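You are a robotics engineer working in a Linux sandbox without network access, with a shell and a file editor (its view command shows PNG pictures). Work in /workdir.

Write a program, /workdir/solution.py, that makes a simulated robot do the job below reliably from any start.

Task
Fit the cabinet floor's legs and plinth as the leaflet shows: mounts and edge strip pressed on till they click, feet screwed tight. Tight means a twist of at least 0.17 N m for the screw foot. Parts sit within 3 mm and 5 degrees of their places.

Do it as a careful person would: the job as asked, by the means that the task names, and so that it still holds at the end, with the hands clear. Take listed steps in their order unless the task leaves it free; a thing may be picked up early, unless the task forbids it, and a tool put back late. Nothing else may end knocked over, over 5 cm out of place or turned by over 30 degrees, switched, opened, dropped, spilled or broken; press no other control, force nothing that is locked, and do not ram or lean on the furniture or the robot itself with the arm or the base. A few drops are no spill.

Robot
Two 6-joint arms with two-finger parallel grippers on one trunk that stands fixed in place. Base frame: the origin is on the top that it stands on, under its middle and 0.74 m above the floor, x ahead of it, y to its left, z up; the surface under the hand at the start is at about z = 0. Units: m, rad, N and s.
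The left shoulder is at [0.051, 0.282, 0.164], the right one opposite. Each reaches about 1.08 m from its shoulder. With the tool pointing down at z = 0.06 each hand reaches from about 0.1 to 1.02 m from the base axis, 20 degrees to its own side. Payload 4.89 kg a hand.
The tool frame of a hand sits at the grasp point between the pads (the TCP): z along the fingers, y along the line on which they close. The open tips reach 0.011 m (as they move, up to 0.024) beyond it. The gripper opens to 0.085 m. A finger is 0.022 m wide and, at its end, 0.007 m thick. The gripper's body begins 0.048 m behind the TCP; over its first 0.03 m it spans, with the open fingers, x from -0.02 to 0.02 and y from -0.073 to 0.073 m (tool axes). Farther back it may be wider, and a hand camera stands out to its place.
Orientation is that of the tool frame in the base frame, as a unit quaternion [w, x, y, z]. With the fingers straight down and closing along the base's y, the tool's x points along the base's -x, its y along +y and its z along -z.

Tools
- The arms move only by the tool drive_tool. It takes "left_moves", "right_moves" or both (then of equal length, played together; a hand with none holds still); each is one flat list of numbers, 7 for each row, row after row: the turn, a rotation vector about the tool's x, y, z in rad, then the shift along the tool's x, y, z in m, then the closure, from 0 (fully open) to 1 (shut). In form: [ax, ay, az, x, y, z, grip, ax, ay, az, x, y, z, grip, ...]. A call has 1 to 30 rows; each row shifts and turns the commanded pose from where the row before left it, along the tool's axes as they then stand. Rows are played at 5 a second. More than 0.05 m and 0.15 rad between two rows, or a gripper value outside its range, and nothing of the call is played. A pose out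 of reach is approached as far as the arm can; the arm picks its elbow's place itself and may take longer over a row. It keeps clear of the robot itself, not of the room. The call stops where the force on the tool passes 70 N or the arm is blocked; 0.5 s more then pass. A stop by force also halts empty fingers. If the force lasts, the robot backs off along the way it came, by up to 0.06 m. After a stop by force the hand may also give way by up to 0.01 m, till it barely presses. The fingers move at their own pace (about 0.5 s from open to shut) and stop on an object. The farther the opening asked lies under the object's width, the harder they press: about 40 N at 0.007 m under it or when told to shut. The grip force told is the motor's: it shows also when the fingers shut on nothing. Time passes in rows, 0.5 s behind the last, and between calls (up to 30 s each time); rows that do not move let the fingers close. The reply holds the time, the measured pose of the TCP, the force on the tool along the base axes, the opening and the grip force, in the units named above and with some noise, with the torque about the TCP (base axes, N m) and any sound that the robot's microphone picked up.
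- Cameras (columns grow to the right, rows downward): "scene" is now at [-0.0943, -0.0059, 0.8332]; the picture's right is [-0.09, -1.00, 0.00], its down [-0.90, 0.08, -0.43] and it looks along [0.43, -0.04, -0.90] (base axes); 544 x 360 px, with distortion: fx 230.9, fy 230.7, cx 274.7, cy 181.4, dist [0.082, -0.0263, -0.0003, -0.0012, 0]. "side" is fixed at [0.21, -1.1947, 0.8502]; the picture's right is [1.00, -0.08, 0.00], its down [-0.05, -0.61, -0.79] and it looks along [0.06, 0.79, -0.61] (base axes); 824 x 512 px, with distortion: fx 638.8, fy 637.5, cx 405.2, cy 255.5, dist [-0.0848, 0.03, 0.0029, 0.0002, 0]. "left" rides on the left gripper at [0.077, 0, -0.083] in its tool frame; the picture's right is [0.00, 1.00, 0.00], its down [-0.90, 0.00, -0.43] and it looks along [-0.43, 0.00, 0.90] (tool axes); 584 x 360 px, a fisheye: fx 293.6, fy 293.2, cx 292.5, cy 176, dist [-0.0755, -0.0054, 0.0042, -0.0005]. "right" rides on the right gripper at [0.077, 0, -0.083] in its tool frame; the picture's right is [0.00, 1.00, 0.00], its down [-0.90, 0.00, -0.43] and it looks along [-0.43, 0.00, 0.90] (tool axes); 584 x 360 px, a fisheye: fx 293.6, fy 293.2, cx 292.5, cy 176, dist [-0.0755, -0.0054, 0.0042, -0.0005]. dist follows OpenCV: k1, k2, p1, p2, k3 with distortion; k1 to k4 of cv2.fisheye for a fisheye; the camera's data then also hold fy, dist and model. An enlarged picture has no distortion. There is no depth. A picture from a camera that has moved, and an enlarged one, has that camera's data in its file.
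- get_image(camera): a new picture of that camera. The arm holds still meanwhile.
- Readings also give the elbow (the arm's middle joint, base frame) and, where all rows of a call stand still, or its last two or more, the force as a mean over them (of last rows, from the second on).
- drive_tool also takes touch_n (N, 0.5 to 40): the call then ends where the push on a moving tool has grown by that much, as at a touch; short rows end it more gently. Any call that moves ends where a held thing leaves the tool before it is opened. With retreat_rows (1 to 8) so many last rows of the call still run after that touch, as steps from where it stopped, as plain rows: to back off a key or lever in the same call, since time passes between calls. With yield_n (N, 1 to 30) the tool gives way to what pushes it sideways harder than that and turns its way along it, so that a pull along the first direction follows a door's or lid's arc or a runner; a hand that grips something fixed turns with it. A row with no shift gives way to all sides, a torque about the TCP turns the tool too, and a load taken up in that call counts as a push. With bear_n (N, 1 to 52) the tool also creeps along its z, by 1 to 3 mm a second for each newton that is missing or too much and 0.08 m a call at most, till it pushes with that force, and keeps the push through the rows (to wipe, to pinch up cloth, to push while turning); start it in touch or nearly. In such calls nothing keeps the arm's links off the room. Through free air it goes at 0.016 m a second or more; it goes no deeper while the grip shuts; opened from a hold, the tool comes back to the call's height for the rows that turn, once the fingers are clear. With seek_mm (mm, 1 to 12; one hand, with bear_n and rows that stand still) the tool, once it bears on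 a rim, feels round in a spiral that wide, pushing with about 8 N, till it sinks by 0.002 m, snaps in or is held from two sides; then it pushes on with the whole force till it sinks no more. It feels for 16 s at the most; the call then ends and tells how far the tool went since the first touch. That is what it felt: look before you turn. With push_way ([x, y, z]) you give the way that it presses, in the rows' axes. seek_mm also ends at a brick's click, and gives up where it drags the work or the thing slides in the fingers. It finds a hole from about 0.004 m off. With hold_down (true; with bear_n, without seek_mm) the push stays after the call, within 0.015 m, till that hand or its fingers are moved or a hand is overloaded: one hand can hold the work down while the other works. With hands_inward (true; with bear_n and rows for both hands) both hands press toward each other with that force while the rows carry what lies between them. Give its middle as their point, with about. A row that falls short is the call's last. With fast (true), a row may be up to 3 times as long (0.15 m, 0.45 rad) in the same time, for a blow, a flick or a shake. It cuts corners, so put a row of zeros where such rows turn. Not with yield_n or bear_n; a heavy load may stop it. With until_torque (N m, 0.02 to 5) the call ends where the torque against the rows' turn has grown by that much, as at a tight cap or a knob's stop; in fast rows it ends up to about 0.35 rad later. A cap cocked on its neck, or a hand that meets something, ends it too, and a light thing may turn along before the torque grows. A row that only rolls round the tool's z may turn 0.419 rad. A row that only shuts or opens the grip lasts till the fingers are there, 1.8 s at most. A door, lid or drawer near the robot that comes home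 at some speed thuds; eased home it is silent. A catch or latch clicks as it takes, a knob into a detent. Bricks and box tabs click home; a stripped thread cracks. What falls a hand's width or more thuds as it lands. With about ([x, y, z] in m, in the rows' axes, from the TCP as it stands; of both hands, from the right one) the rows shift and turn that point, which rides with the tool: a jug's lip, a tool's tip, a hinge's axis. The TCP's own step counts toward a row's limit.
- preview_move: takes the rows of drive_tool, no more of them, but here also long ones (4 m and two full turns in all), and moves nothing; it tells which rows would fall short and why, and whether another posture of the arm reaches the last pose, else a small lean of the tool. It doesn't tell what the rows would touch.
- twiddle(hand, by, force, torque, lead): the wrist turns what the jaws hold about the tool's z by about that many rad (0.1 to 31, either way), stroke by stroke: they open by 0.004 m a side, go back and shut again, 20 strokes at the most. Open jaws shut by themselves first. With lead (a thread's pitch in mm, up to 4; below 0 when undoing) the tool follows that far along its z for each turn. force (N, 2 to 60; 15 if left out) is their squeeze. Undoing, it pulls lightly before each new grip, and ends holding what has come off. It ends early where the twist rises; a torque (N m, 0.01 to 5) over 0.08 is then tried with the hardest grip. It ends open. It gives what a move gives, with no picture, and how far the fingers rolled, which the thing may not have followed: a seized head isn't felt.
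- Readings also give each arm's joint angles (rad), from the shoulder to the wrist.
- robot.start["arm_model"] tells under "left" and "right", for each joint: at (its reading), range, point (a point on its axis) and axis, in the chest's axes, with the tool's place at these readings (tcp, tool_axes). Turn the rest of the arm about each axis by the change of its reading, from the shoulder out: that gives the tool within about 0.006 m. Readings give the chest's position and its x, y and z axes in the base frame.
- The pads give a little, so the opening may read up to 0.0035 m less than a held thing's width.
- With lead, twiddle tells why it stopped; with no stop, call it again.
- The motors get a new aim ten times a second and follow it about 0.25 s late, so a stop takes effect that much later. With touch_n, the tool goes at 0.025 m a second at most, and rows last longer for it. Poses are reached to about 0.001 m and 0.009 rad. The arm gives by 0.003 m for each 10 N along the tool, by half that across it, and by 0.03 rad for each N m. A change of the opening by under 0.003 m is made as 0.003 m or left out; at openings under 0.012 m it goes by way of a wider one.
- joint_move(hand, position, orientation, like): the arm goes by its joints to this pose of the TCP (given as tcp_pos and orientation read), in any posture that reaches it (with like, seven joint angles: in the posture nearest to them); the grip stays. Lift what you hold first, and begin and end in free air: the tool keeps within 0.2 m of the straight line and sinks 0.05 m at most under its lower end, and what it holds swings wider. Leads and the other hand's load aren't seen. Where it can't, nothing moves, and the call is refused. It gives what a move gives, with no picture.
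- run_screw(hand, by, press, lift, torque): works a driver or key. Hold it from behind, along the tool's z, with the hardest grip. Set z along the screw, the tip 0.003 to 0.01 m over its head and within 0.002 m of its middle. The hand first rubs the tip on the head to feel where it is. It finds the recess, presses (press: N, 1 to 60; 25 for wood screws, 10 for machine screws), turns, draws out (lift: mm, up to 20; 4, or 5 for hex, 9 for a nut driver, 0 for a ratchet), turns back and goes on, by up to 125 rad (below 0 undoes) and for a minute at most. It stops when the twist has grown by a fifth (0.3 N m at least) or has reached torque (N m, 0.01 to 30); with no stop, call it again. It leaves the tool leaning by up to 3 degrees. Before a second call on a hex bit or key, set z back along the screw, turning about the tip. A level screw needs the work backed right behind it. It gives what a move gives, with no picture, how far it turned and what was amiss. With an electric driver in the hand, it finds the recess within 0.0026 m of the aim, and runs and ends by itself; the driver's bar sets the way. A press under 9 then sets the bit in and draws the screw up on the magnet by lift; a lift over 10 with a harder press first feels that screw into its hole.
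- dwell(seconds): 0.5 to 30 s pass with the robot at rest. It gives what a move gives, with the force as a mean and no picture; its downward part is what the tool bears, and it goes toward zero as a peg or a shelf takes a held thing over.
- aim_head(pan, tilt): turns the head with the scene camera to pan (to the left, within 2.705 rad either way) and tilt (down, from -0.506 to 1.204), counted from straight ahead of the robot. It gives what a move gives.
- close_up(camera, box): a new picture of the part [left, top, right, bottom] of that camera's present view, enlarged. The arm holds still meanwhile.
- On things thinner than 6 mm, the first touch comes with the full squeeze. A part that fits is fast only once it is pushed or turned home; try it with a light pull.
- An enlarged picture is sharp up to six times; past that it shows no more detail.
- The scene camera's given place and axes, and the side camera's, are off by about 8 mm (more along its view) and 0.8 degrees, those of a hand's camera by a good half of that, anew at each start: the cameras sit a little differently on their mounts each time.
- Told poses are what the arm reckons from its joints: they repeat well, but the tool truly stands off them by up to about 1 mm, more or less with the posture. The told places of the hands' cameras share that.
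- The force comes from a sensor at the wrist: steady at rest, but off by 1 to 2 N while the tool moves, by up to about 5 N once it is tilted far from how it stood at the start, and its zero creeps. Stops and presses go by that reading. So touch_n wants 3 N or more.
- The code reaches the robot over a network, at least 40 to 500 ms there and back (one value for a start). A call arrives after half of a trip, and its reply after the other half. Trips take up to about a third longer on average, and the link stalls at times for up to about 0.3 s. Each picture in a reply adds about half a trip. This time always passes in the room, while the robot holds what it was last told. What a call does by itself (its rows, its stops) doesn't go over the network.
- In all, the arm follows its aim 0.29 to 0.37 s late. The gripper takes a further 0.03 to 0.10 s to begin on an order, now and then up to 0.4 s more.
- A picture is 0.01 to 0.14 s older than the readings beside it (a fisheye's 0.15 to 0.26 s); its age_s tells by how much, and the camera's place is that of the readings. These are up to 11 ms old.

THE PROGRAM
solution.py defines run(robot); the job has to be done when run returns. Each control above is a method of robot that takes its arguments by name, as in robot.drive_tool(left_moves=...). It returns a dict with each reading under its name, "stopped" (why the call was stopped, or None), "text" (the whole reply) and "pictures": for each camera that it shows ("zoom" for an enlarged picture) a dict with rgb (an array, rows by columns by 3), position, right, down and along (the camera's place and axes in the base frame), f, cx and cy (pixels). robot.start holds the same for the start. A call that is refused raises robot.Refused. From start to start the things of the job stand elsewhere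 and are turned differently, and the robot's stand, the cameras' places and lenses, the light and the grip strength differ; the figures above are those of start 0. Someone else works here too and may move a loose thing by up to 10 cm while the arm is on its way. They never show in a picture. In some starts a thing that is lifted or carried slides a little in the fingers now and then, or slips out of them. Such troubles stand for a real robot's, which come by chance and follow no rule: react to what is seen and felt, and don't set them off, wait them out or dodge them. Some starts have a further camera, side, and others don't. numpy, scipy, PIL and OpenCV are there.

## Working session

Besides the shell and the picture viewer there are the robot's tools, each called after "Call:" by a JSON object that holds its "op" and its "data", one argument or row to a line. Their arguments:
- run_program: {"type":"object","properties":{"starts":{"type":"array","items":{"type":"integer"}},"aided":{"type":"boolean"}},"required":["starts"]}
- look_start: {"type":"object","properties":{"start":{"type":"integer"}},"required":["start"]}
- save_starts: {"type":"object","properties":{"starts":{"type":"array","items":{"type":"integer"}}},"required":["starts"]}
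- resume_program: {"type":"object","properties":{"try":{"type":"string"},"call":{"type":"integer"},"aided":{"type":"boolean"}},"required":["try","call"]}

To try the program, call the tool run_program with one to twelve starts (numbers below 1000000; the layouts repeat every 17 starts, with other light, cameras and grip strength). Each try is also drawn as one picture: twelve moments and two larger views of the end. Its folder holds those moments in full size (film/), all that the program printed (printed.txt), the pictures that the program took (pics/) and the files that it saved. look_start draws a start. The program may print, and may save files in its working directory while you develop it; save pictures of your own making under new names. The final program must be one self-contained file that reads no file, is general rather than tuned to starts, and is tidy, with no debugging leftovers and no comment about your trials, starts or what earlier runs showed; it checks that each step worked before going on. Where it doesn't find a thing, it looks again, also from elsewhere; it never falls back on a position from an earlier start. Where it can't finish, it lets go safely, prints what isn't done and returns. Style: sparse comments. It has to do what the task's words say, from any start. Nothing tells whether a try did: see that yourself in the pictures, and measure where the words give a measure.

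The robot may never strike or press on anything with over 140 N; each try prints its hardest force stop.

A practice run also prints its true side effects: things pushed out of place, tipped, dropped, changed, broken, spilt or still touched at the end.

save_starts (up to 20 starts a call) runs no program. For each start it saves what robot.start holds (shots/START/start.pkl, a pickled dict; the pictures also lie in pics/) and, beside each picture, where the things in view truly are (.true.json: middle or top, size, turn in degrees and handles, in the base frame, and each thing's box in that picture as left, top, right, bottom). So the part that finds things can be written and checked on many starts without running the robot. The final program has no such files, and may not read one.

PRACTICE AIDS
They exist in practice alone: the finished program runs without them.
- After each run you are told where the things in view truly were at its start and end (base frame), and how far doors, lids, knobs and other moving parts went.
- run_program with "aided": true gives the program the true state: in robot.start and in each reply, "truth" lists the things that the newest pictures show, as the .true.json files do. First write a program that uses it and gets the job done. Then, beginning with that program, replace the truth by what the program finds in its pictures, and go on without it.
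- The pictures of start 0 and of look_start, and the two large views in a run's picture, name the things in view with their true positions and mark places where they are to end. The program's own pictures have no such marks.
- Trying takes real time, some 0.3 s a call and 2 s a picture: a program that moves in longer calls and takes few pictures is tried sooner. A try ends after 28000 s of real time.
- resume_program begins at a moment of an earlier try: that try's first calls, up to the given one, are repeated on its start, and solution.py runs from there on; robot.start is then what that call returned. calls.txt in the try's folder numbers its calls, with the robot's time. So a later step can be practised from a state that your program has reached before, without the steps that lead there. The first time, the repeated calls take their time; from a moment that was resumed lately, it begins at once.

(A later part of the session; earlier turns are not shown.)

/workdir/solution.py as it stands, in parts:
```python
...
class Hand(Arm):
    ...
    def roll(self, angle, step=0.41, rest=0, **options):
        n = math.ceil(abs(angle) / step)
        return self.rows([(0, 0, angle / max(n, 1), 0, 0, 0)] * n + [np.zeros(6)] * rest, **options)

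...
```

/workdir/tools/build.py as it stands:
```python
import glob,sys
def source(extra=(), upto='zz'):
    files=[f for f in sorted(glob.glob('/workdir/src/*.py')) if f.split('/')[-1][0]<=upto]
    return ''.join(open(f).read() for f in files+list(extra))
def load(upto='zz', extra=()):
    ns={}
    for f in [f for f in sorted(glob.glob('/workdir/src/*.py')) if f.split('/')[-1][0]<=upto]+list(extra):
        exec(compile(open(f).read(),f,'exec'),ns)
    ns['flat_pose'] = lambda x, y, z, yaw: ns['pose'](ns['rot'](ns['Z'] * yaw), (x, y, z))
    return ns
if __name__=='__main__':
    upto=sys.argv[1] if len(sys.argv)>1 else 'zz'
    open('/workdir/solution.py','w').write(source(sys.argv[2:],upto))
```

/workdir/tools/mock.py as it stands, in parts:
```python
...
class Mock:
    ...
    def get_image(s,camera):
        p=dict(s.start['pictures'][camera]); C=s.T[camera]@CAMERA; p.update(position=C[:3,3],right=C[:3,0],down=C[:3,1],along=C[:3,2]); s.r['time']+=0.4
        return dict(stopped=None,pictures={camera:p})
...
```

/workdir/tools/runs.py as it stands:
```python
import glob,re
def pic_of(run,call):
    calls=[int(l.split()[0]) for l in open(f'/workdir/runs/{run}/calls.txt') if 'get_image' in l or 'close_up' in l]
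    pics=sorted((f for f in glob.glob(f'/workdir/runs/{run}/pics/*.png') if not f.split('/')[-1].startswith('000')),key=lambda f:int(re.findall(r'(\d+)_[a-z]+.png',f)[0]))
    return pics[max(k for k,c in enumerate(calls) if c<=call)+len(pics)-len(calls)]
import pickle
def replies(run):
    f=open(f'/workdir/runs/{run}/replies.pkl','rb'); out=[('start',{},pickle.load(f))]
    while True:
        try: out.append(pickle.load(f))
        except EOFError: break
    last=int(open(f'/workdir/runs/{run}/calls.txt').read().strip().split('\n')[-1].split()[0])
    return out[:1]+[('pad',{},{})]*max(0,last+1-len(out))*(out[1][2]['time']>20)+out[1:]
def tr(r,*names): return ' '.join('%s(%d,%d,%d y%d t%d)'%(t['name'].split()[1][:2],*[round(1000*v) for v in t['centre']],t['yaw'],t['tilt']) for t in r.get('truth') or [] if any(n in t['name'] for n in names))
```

View /workdir/v/a.png

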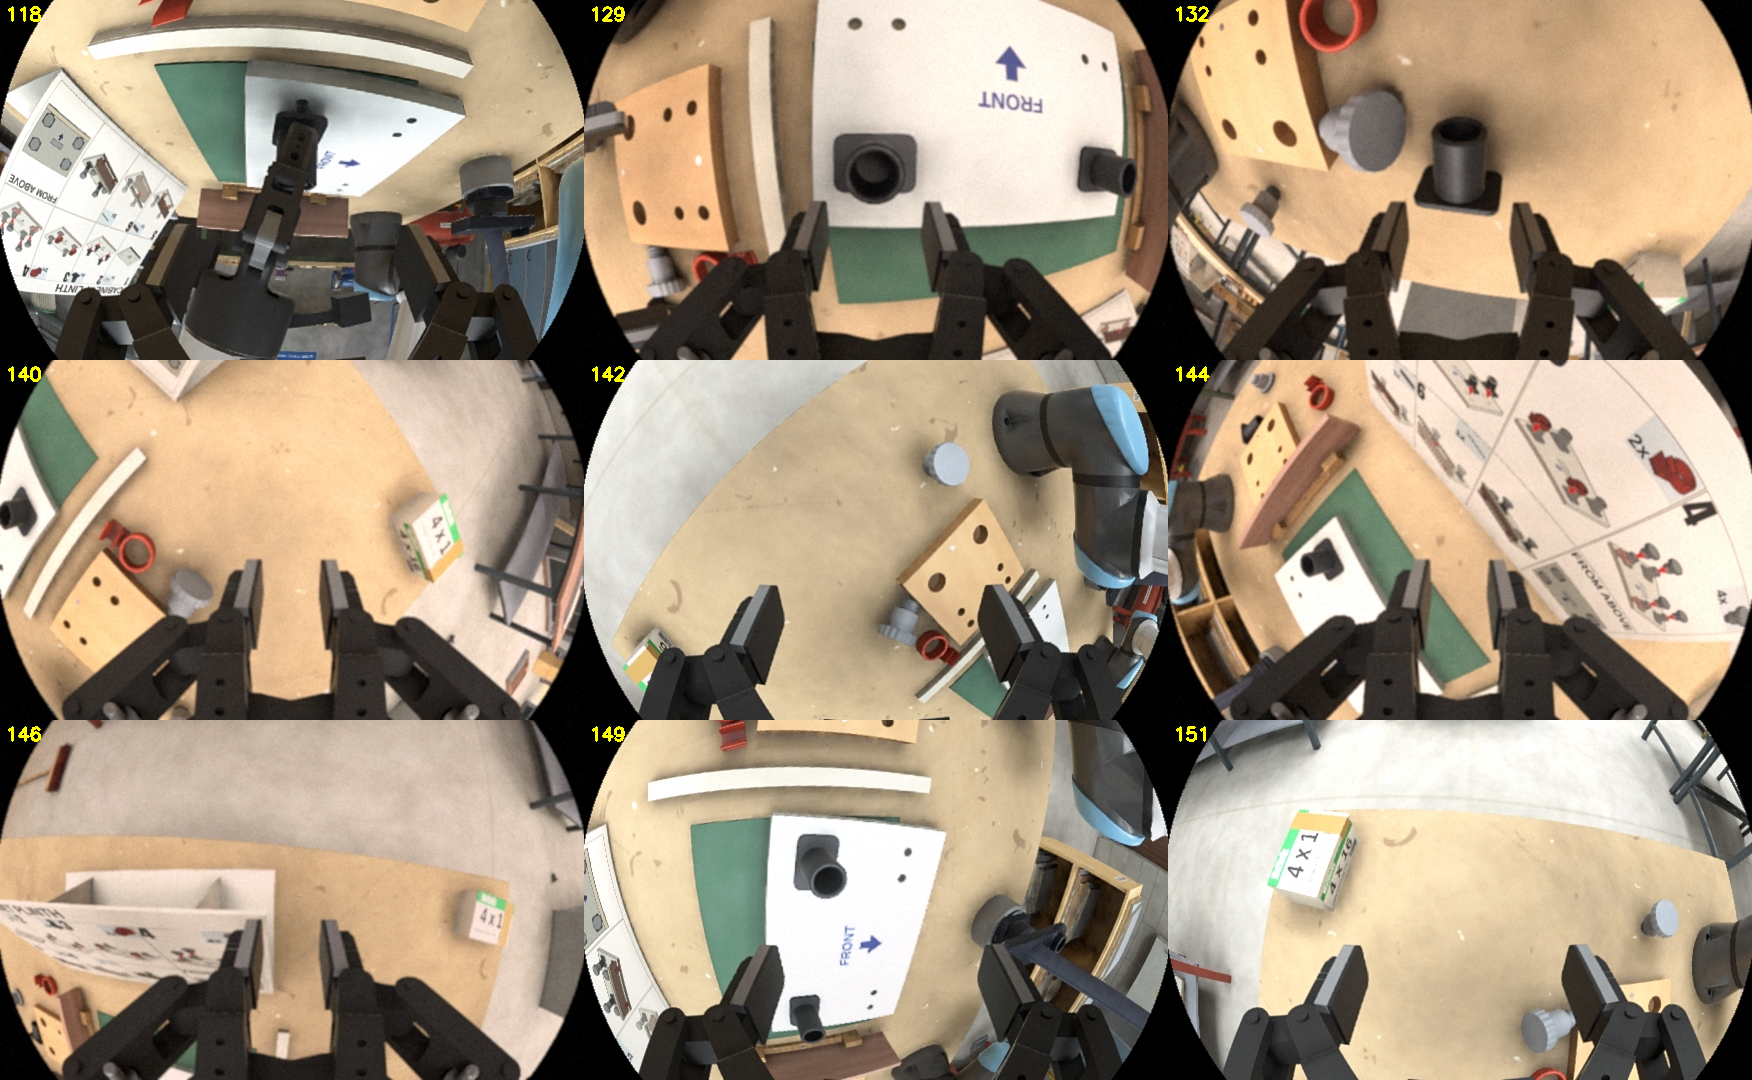

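```bash
cd /workdir && cat > exp/probe.py <<'E'
def run(robot):
    s = robot.start
    print({k: s[k] for k in ('time', 'stopped', 'heard', 'left_tcp_pos', 'left_orientation', 'left_finger_gap', 'left_grip_force', 'left_force') if k in s})
    for _ in range(5):
        for cam in ('scene', 'side'):
            try: r = robot.get_image(camera=cam)
            except robot.Refused: continue
            print(cam, r.get('time'), r.get('heard'), [(t['centre'], t['tilt']) for t in r.get('truth') or [] if 'mount' in t['name']])
E
cp exp/probe.py solution.py
cat > exp/slips.py <<'E'
import sys,glob,os; sys.path[:0]=['tools']
import numpy as np
from runs import replies
from scipy.spatial.transform import Rotation as Ro
for d in sorted(glob.glob('runs/*/replies.pkl')):
    run=d.split('/')[1]
    if run[:3] in ('062','063'): continue
    try: R=replies(run)
    except Exception as e: continue
    for c,(n,kw,o) in enumerate(R):
        if n=='drive_tool' and 'left the tool' in str(o.get('stopped')):
            side='left' if 'left_moves' in kw else 'right'
            p=np.array(o[side+'_tcp_pos']); q=o[side+'_orientation']; z=Ro.from_quat(np.roll(q,-1)).as_matrix()[:,2]
            prev=next(R[k][2] for k in range(c-1,0,-1) if R[k][0]=='drive_tool'); gap=prev[side+'_finger_gap']
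            kind={34:'mount',44:'clip',52:'foot',12:'board',19:'strip'}; k=min(kind,key=lambda w:abs(w-1000*gap)); name=kind[k]
            before=[t['centre'] for j in range(0,c) for t in R[j][2].get('truth') or [] if name in t['name']]
            new=None
            for j in range(c+1,min(c+60,len(R))):
                for t in R[j][2].get('truth') or []:
                    if name in t['name'] and t['centre'][2]<0.1 and (not before or np.linalg.norm(np.array(before)-t['centre'],axis=1).min()>0.006): new=t['centre']; break
                if new is not None: break
            rows=np.reshape(kw[side+'_moves'],(-1,7)); import re; row=int(re.findall(r'row (\d+)',o['stopped'])[0])
            print(run,c,name,'gap %.0f'%(1000*gap),'row %d/%d'%(row,len(rows)),'v %.2f'%(5*np.linalg.norm(rows[min(row,len(rows))-1,3:6])),'tcp',np.round(p,2),'z',np.round(z,1),'->',new,'' if new is None else 'd %.2f'%np.linalg.norm((new-p)[:2]))
E
python exp/slips.py
```

```text
021_start3 223 mount gap 34 row 27/27 v 0.00 tcp [ 0.4  -0.25  0.12] z [-0.9 -0.  -0.5] -> [0.371, -0.15, 0.045] d 0.10
024_start8 654 board gap 12 row 6/6 v 0.00 tcp [0.34 0.16 0.16] z [ 0.  0. -1.] -> [0.237, -0.049, 0.074] d 0.23
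032_start3 111 foot gap 58 row 6/7 v 0.00 tcp [ 0.19 -0.39  0.12] z [-0.6 -0.2 -0.8] -> [0.278, -0.256, 0.097] d 0.16
036_start15 302 foot gap 51 row 6/7 v 0.00 tcp [ 0.34 -0.33  0.14] z [-0.  0. -1.] -> [0.333, -0.318, 0.02] d 0.01
036_start16 504 strip gap 18 row 7/7 v 0.00 tcp [ 0.14 -0.15  0.11] z [ 0.8 -0.  -0.6] -> [0.267, -0.158, 0.008] d 0.13
036_start27 137 mount gap 33 row 6/6 v 0.00 tcp [ 0.19 -0.26  0.11] z [-0.3  0.2 -0.9] -> [0.182, -0.125, 0.02] d 0.13
036_start27 144 mount gap 33 row 7/7 v 0.00 tcp [ 0.53 -0.46  0.11] z [-0.2  0.1 -1. ] -> [0.577, -0.544, 0.02] d 0.10
036_start27 486 foot gap 52 row 6/6 v 0.00 tcp [ 0.42 -0.6   0.14] z [-0.  0. -1.] -> [0.46, -0.583, 0.028] d 0.04
036_start3 114 mount gap 34 row 11/11 v 0.00 tcp [0.46 0.18 0.12] z [ 0.3  0.2 -0.9] -> [0.417, 0.247, 0.028] d 0.08
037_start40 181 mount gap 33 row 26/26 v 0.00 tcp [0.43 0.22 0.12] z [-0.8 -0.2 -0.6] -> [0.394, 0.231, 0.02] d 0.03
037_start41 85 mount gap 34 row 7/7 v 0.00 tcp [0.17 0.25 0.11] z [-0. -0. -1.] -> [0.074, 0.306, 0.024] d 0.11
037_start41 126 mount gap 30 row 4/6 v 0.08 tcp [0.09 0.3  0.1 ] z [-0.6  0.5 -0.6] -> [0.074, 0.304, 0.096] d 0.01
037_start41 217 clip gap 44 row 7/7 v 0.00 tcp [0.53 0.22 0.11] z [ 0.  0. -1.] -> [0.521, 0.247, 0.015] d 0.03
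041_start52 146 foot gap 58 row 6/7 v 0.00 tcp [ 0.22 -0.35  0.12] z [-0.3 -0.1 -0.9] -> None 
041_start52 206 clip gap 44 row 6/6 v 0.00 tcp [ 0.53 -0.5   0.11] z [-0.3 -0.  -1. ] -> [0.592, -0.524, 0.015] d 0.06
041_start52 515 strip gap 19 row 4/15 v 0.13 tcp [ 0.42 -0.28  0.15] z [ 0.  0. -1.] -> [0.484, -0.281, 0.009] d 0.07
041_start54 44 mount gap 34 row 5/18 v 0.08 tcp [0.48 0.17 0.12] z [-0.4 -0.5 -0.8] -> [0.435, 0.316, 0.02] d 0.16
041_start54 510 board gap 12 row 5/7 v 0.08 tcp [0.34 0.06 0.15] z [-0.  0. -1.] -> [0.238, -0.149, 0.069] d 0.23
041_start55 133 mount gap 34 row 7/7 v 0.00 tcp [0.18 0.13 0.12] z [-0.1 -0.  -1. ] -> [0.145, 0.251, 0.02] d 0.12
041_start55 207 mount gap 34 row 6/6 v 0.00 tcp [ 0.58 -0.64  0.12] z [-0.3 -0.2 -1. ] -> [0.49, -0.593, 0.028] d 0.10
046_start68 525 strip gap 19 row 5/7 v 0.08 tcp [ 0.24 -0.27  0.09] z [ 0. -0. -1.] -> [0.297, -0.253, 0.09] d 0.06
046_start74 269 clip gap 43 row 5/11 v 0.16 tcp [0.46 0.12 0.14] z [ 0.  0. -1.] -> [0.427, 0.143, 0.013] d 0.04
046_start75 142 mount gap 33 row 6/6 v 0.00 tcp [0.17 0.25 0.11] z [ 0.2  0.  -1. ] -> [0.115, 0.237, 0.024] d 0.06
046_start75 744 clip gap 44 row 5/7 v 0.08 tcp [0.53 0.22 0.1 ] z [ 0. -0. -1.] -> None 
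049_start79 172 clip gap 44 row 15/28 v 0.06 tcp [ 0.48 -0.16  0.14] z [ 0. -0. -1.] -> [0.51, -0.174, 0.015] d 0.04
049_start85 204 clip gap 44 row 6/7 v 0.00 tcp [ 0.44 -0.4   0.11] z [ 0.  0. -1.] -> [0.445, -0.41, 0.015] d 0.02
050_start88 213 clip gap 44 row 6/6 v 0.00 tcp [ 0.45 -0.55  0.11] z [-0. -0. -1.] -> [0.444, -0.541, 0.015] d 0.01
050_start90 219 clip gap 44 row 6/6 v 0.00 tcp [0.53 0.33 0.11] z [-0. -0. -1.] -> [0.53, 0.369, 0.019] d 0.04
050_start93 457 strip gap 19 row 6/6 v 0.00 tcp [ 0.34 -0.26  0.11] z [-0. -0. -1.] -> [0.34, -0.294, 0.008] d 0.03
050_start95 124 mount gap 34 row 4/4 v 0.00 tcp [ 0.56 -0.51  0.07] z [ 0.3 -0.6 -0.7] -> [0.571, -0.539, 0.02] d 0.03
050_start95 239 clip gap 44 row 6/6 v 0.00 tcp [ 0.41 -0.47  0.1 ] z [ 0.  0. -1.] -> [0.412, -0.481, 0.015] d 0.01
050_start97 89 mount gap 34 row 7/19 v 0.19 tcp [0.6  0.34 0.29] z [-0.1 -0.1 -1. ] -> [0.509, 0.471, 0.031] d 0.16
050_start98 175 mount gap 34 row 19/20 v 0.00 tcp [ 0.16 -0.06  0.13] z [ 0.  -0.3 -1. ] -> [0.316, -0.053, 0.047] d 0.16
050_start98 273 foot gap 52 row 5/6 v 0.00 tcp [ 0.1  -0.2   0.14] z [-0.  0. -1.] -> [0.365, 0.041, 0.098] d 0.36
051_start95 121 mount gap 34 row 4/4 v 0.00 tcp [0.46 0.33 0.07] z [-0.3  0.6 -0.7] -> [0.481, 0.319, 0.028] d 0.02
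051_start99 474 strip gap 18 row 7/7 v 0.00 tcp [ 0.26 -0.32  0.11] z [-0.3 -0.  -0.9] -> [0.265, -0.329, 0.009] d 0.01
056_start112 491 strip gap 18 row 5/7 v 0.08 tcp [ 0.36 -0.38  0.09] z [ 0.  0. -1.] -> [0.357, -0.373, 0.088] d 0.00
056_start113 119 mount gap 34 row 5/21 v 0.08 tcp [ 0.41 -0.14  0.1 ] z [ 0.3 -0.3 -0.9] -> [0.516, -0.206, 0.028] d 0.12
056_start115 137 mount gap 33 row 6/7 v 0.00 tcp [ 0.27 -0.52  0.11] z [ 0.1  0.2 -1. ] -> [0.302, -0.579, 0.024] d 0.06
056_start115 380 mount gap 33 row 4/4 v 0.00 tcp [0.49 0.33 0.06] z [ 0.3 -0.6 -0.8] -> None 
056_start115 405 foot gap 52 row 4/17 v 0.18 tcp [0.43 0.32 0.12] z [-0.1  0.2 -1. ] -> [0.425, 0.408, 0.02] d 0.09
056_start118 78 mount gap 34 row 6/6 v 0.00 tcp [0.25 0.18 0.12] z [ 0.3  0.1 -0.9] -> [0.278, 0.137, 0.027] d 0.05
056_start118 93 mount gap 34 row 6/6 v 0.00 tcp [ 0.5  -0.25  0.11] z [ 0.5  0.5 -0.7] -> [0.508, -0.233, 0.02] d 0.02
057_start125 58 mount gap 34 row 12/12 v 0.01 tcp [0.42 0.23 0.06] z [-0.3  0.5 -0.8] -> [0.433, 0.182, 0.02] d 0.05
057_start126 129 mount gap 34 row 4/6 v 0.10 tcp [0.41 0.15 0.11] z [ 0.2 -0.5 -0.8] -> [0.417, 0.137, 0.098] d 0.01
057_start126 192 board gap 10 row 4/4 v 0.00 tcp [0.51 0.33 0.07] z [-0.8  0.3 -0.5] -> None 
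057_start126 514 strip gap 18 row 5/6 v 0.00 tcp [ 0.34 -0.36  0.11] z [-0. -0. -1.] -> [0.339, -0.378, 0.009] d 0.02
057_start128 174 foot gap 58 row 13/13 v 0.00 tcp [0.51 0.51 0.1 ] z [ 0.4 -0.7 -0.6] -> None 
057_start128 499 board gap 12 row 5/7 v 0.08 tcp [0.34 0.21 0.15] z [ 0. -0. -1.] -> [0.18, -0.007, 0.069] d 0.27
057_start129 135 mount gap 34 row 5/12 v 0.15 tcp [ 0.53 -0.4   0.11] z [ 0.  -0.1 -1. ] -> [0.465, -0.519, 0.024] d 0.14
057_start129 153 mount gap 33 row 7/7 v 0.00 tcp [0.28 0.29 0.12] z [-0.4  0.  -0.9] -> [0.266, 0.304, 0.028] d 0.02
057_start130 151 mount gap 34 row 29/29 v 0.00 tcp [0.62 0.51 0.12] z [ 0.  -0.3 -0.9] -> [0.493, 0.564, 0.02] d 0.13
058_start126 221 clip gap 44 row 5/19 v 0.09 tcp [0.52 0.15 0.14] z [-0.  0. -1.] -> [0.507, 0.193, 0.015] d 0.04
058_start131 50 mount gap 34 row 25/25 v 0.00 tcp [0.38 0.05 0.12] z [ 0.3  0.  -1. ] -> [0.384, 0.052, 0.052] d 0.01
058_start134 157 foot gap 58 row 4/6 v 0.10 tcp [ 0.19 -0.2   0.12] z [ 0. -0. -1.] -> None 
058_start138 116 mount gap 34 row 5/6 v 0.00 tcp [0.38 0.25 0.11] z [ 0.6 -0.1 -0.8] -> [0.414, 0.238, 0.023] d 0.04
058_start140 403 foot gap 52 row 5/18 v 0.18 tcp [0.25 0.24 0.25] z [ 0.1  0.3 -0.9] -> [0.269, 0.213, 0.052] d 0.03
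058_start145 392 foot gap 52 row 5/7 v 0.08 tcp [ 0.44 -0.36  0.1 ] z [-0.7 -0.2 -0.7] -> [0.41, -0.36, 0.02] d 0.03
```

Call:
{"op": "resume_program", "data": {
  "try": "068_start213",
  "call": 138,
  "aided": true
}}

```text
start 213: the program ran to its end; ended at 331 s after 10 calls; force stops 0; side effects: pl mount1 on the floor; picture: runs/069_start213/film.png
truly, at the start (base frame, m): cabinet floor panel middle [0.213, -0.012, 0.012], turned -95.0 degrees; plinth clip middle [0.461, 0.332, 0.015], turned 176.0 degrees; plinth clip middle [0.406, -0.275, 0.015], turned -170.0 degrees; plinth board middle [0.34, 0.21, 0.047], turned 0.0 degrees; leg mount middle [0.285, 0.437, 0.02], turned 81.0 degrees; screw foot middle [0.359, 0.523, 0.028], turned -53.0 degrees; leg mount middle [0.484, -0.392, 0.02], turned -178.0 degrees; screw foot middle [0.249, -0.49, 0.028], turned -116.0 degrees; leg mount middle [0.345, 0.29, 0.044], turned -90.0 degrees; screw foot middle [0.606, 0.337, 0.028], turned 129.0 degrees; leg mount middle [0.451, -0.005, 0.021], turned 122.0 degrees; screw foot middle [0.411, -0.368, 0.02], turned 133.0 degrees; plinth edge strip middle [0.34, -0.21, 0.008], turned 0.0 degrees; leaflet middle [0.637, 0.03, 0.133], turned -85.0 degrees; taped screw carton middle [0.71, -0.55, 0.03], turned -98.0 degrees
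truly, at the end (base frame, m): cabinet floor panel middle [0.272, -0.016, 0.012], turned -95.0 degrees; plinth clip middle [0.461, 0.332, 0.015], turned 176.0 degrees; plinth clip middle [0.406, -0.275, 0.015], turned -170.0 degrees; plinth board middle [0.34, 0.21, 0.047], turned 0.0 degrees; leg mount middle [0.285, 0.437, 0.02], turned 81.0 degrees; screw foot middle [0.359, 0.523, 0.028], turned -53.0 degrees; leg mount middle [0.999, -1.976, -0.716], turned -154.0 degrees; screw foot middle [0.249, -0.49, 0.028], turned -116.0 degrees; leg mount middle [0.333, 0.084, 0.041], turned -95.0 degrees; screw foot middle [0.606, 0.337, 0.028], turned 129.0 degrees; leg mount middle [0.315, -0.125, 0.041], turned -95.0 degrees; screw foot middle [0.411, -0.368, 0.02], turned 133.0 degrees; plinth edge strip middle [0.34, -0.21, 0.008], turned 0.0 degrees; taped screw carton middle [0.71, -0.55, 0.03], turned -98.0 degrees
{'time': 328.5, 'stopped': None, 'left_tcp_pos': [0.5424, -0.3954, 0.3446], 'left_orientation': [0.198, 0.608, 0.691, -0.337], 'left_finger_gap': 0.0264, 'left_grip_force': 0.0, 'left_force': [3.1, 0.4, 0.7]}
scene None None [([0.285, 0.437, 0.02], 95), ([0.999, -1.976, -0.716], 105), ([0.333, 0.084, 0.041], 0), ([0.315, -0.125, 0.041], 0)]
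side None None [([0.285, 0.437, 0.02], 95), ([0.999, -1.976, -0.716], 105), ([0.333, 0.084, 0.041], 0), ([0.315, -0.125, 0.041], 0)]
scene None None [([0.285, 0.437, 0.02], 95), ([0.999, -1.976, -0.716], 105), ([0.333, 0.084, 0.041], 0), ([0.315, -0.125, 0.041], 0)]
side None None [([0.285, 0.437, 0.02], 95), ([0.999, -1.976, -0.716], 105), ([0.333, 0.084, 0.041], 0), ([0.315, -0.125, 0.041], 0)]
scene None None [([0.285, 0.437, 0.02], 95), ([0.999, -1.976, -0.716], 105), ([0.333, 0.084, 0.041], 0), ([0.315, -0.125, 0.041], 0)]
side None None [([0.285, 0.437, 0.02], 95), ([0.999, -1.976, -0.716], 105), ([0.333, 0.084, 0.041], 0), ([0.315, -0.125, 0.041], 0)]
scene None None [([0.285, 0.437, 0.02], 95), ([0.999, -1.976, -0.716], 105), ([0.333, 0.084, 0.041], 0), ([0.315, -0.125, 0.041], 0)]
side None None [([0.285, 0.437, 0.02], 95), ([0.999, -1.976, -0.716], 105), ([0.333, 0.084, 0.041], 0), ([0.315, -0.125, 0.041], 0)]
scene None None [([0.285, 0.437, 0.02], 95), ([0.999, -1.976, -0.716], 105), ([0.333, 0.084, 0.041], 0), ([0.315, -0.125, 0.041], 0)]
side None None [([0.285, 0.437, 0.02], 95), ([0.999, -1.976, -0.716], 105), ([0.333, 0.084, 0.041], 0), ([0.315, -0.125, 0.041], 0)]
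```

```bash
cd /workdir && python tools/build.py && cmp solution.py /tmp/final_068.py; cat > exp/heights.py <<'E'
import sys,glob,os; sys.path[:0]=['tools']
import numpy as np
from runs import replies
from scipy.spatial.transform import Rotation as Ro
tops=[];allz=[]
for d in sorted(glob.glob('runs/05[678]*/replies.pkl')):
    run=d.split('/')[1]; R=replies(run); prev=R[0][2]
    for c,(n,kw,o) in enumerate(R):
        if n!='drive_tool': continue
        side='left' if 'left_moves' in kw else 'right'
        rows=np.reshape(kw[side+'_moves'],(-1,7))
        if prev[side+'_grip_force']>10 and prev[side+'_finger_gap']>0.008 and len(kw)==1 and np.linalg.norm(rows[:,3:6],axis=1).sum()>0.1:
            p=np.array(prev[side+'_tcp_pos']); Rm=Ro.from_quat(np.roll(prev[side+'_orientation'],-1)).as_matrix(); P=[p]
            for r in rows: p=p+Rm@r[3:6]; Rm=Rm@Ro.from_rotvec(r[:3]).as_matrix(); P.append(p)
            P=np.array(P); tops.append((P[:,2].max(),P[0,2],P[-1,2],len(rows),1000*prev[side+'_finger_gap'],run,c,np.round(P[P[:,2].argmax()],2))); allz+=list(P[1:-2,2])
        prev=o
T=np.array([t[:5] for t in tops]); print(len(T),'carries'); 
for h in (0.15,0.2,0.25,0.3,0.35,0.4): print(h,'carries above %.2f'%(T[:,0]>h).mean(),'rows above %.2f'%(np.array(allz)>h).mean(), 'bulge>%.2f: %.2f'%(h-0.1,(T[:,0]-T[:,1:3].max(1)>h-0.1).mean()))
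for t in sorted(tops,key=lambda t:-t[0])[:25]: print(np.round(t[:5],2),*t[5:])
E
python exp/heights.py
```

```text
573 carries
0.15 carries above 0.84 rows above 0.62 bulge>0.05: 0.28
0.2 carries above 0.34 rows above 0.24 bulge>0.10: 0.12
0.25 carries above 0.17 rows above 0.11 bulge>0.15: 0.10
0.3 carries above 0.11 rows above 0.06 bulge>0.20: 0.06
0.35 carries above 0.06 rows above 0.03 bulge>0.25: 0.03
0.4 carries above 0.02 rows above 0.01 bulge>0.30: 0.02
[ 0.75  0.11  0.21 30.   33.8 ] 057_start125 153 [0.23 0.15 0.75]
[ 0.62  0.11  0.3  30.   33.6 ] 058_start132 100 [0.47 0.16 0.62]
[ 0.6   0.11  0.16 30.   33.3 ] 056_start111 92 [0.72 0.04 0.6 ]
[ 0.55  0.12  0.12 30.   58.1 ] 056_start103 159 [0.44 0.08 0.55]
[ 0.55  0.12  0.12 29.   58.1 ] 058_start103 167 [0.41 0.07 0.55]
[ 0.52  0.11  0.21 30.   33.6 ] 056_start108 48 [0.14 0.3  0.52]
[ 0.52  0.11  0.21 30.   33.3 ] 058_start142 62 [0.14 0.3  0.52]
[ 0.48  0.11  0.12 28.   34.1 ] 058_start131 183 [0.67 0.   0.48]
[ 0.48  0.12  0.16 30.   33.1 ] 057_start130 129 [0.72 0.34 0.48]
[ 0.42  0.11  0.12 30.   33.9 ] 056_start109 49 [ 0.63 -0.44  0.42]
[ 0.42  0.1   0.15 30.   71.6 ] 056_start117 222 [0.62 0.29 0.42]
[ 0.41  0.11  0.14 29.   34.  ] 056_start108 73 [ 0.59 -0.34  0.41]
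[ 0.39  0.1   0.16 30.   43.2 ] 056_start114 206 [ 0.05 -0.09  0.39]
[ 0.38  0.12  0.12 23.   33.3 ] 058_start142 104 [ 0.56 -0.42  0.38]
[ 0.38  0.11  0.12 29.   34.  ] 056_start114 148 [ 0.49 -0.22  0.38]
[ 0.38  0.11  0.16 23.   44.1 ] 056_start109 243 [ 0.63 -0.46  0.38]
[ 0.38  0.11  0.16 23.   43.9 ] 057_start126 266 [ 0.63 -0.46  0.38]
[ 0.38  0.14  0.19 23.   51.6 ] 057_start129 451 [ 0.18 -0.57  0.38]
[ 0.38  0.11  0.16 24.   43.9 ] 058_start126 260 [ 0.63 -0.44  0.38]
[ 0.38  0.11  0.12 30.   33.5 ] 057_start121 72 [0.67 0.36 0.38]
[ 0.38  0.11  0.12 30.   33.7 ] 058_start138 77 [0.67 0.36 0.38]
[ 0.37  0.11  0.12 25.   34.  ] 057_start130 167 [0.62 0.29 0.37]
[ 0.37  0.11  0.12 29.   34.1 ] 057_start124 115 [0.64 0.08 0.37]
[ 0.36  0.12  0.12 25.   33.9 ] 058_start140 118 [ 0.61 -0.04  0.36]
[ 0.36  0.13  0.12 26.   34.  ] 058_start142 171 [0.56 0.03 0.36]
```

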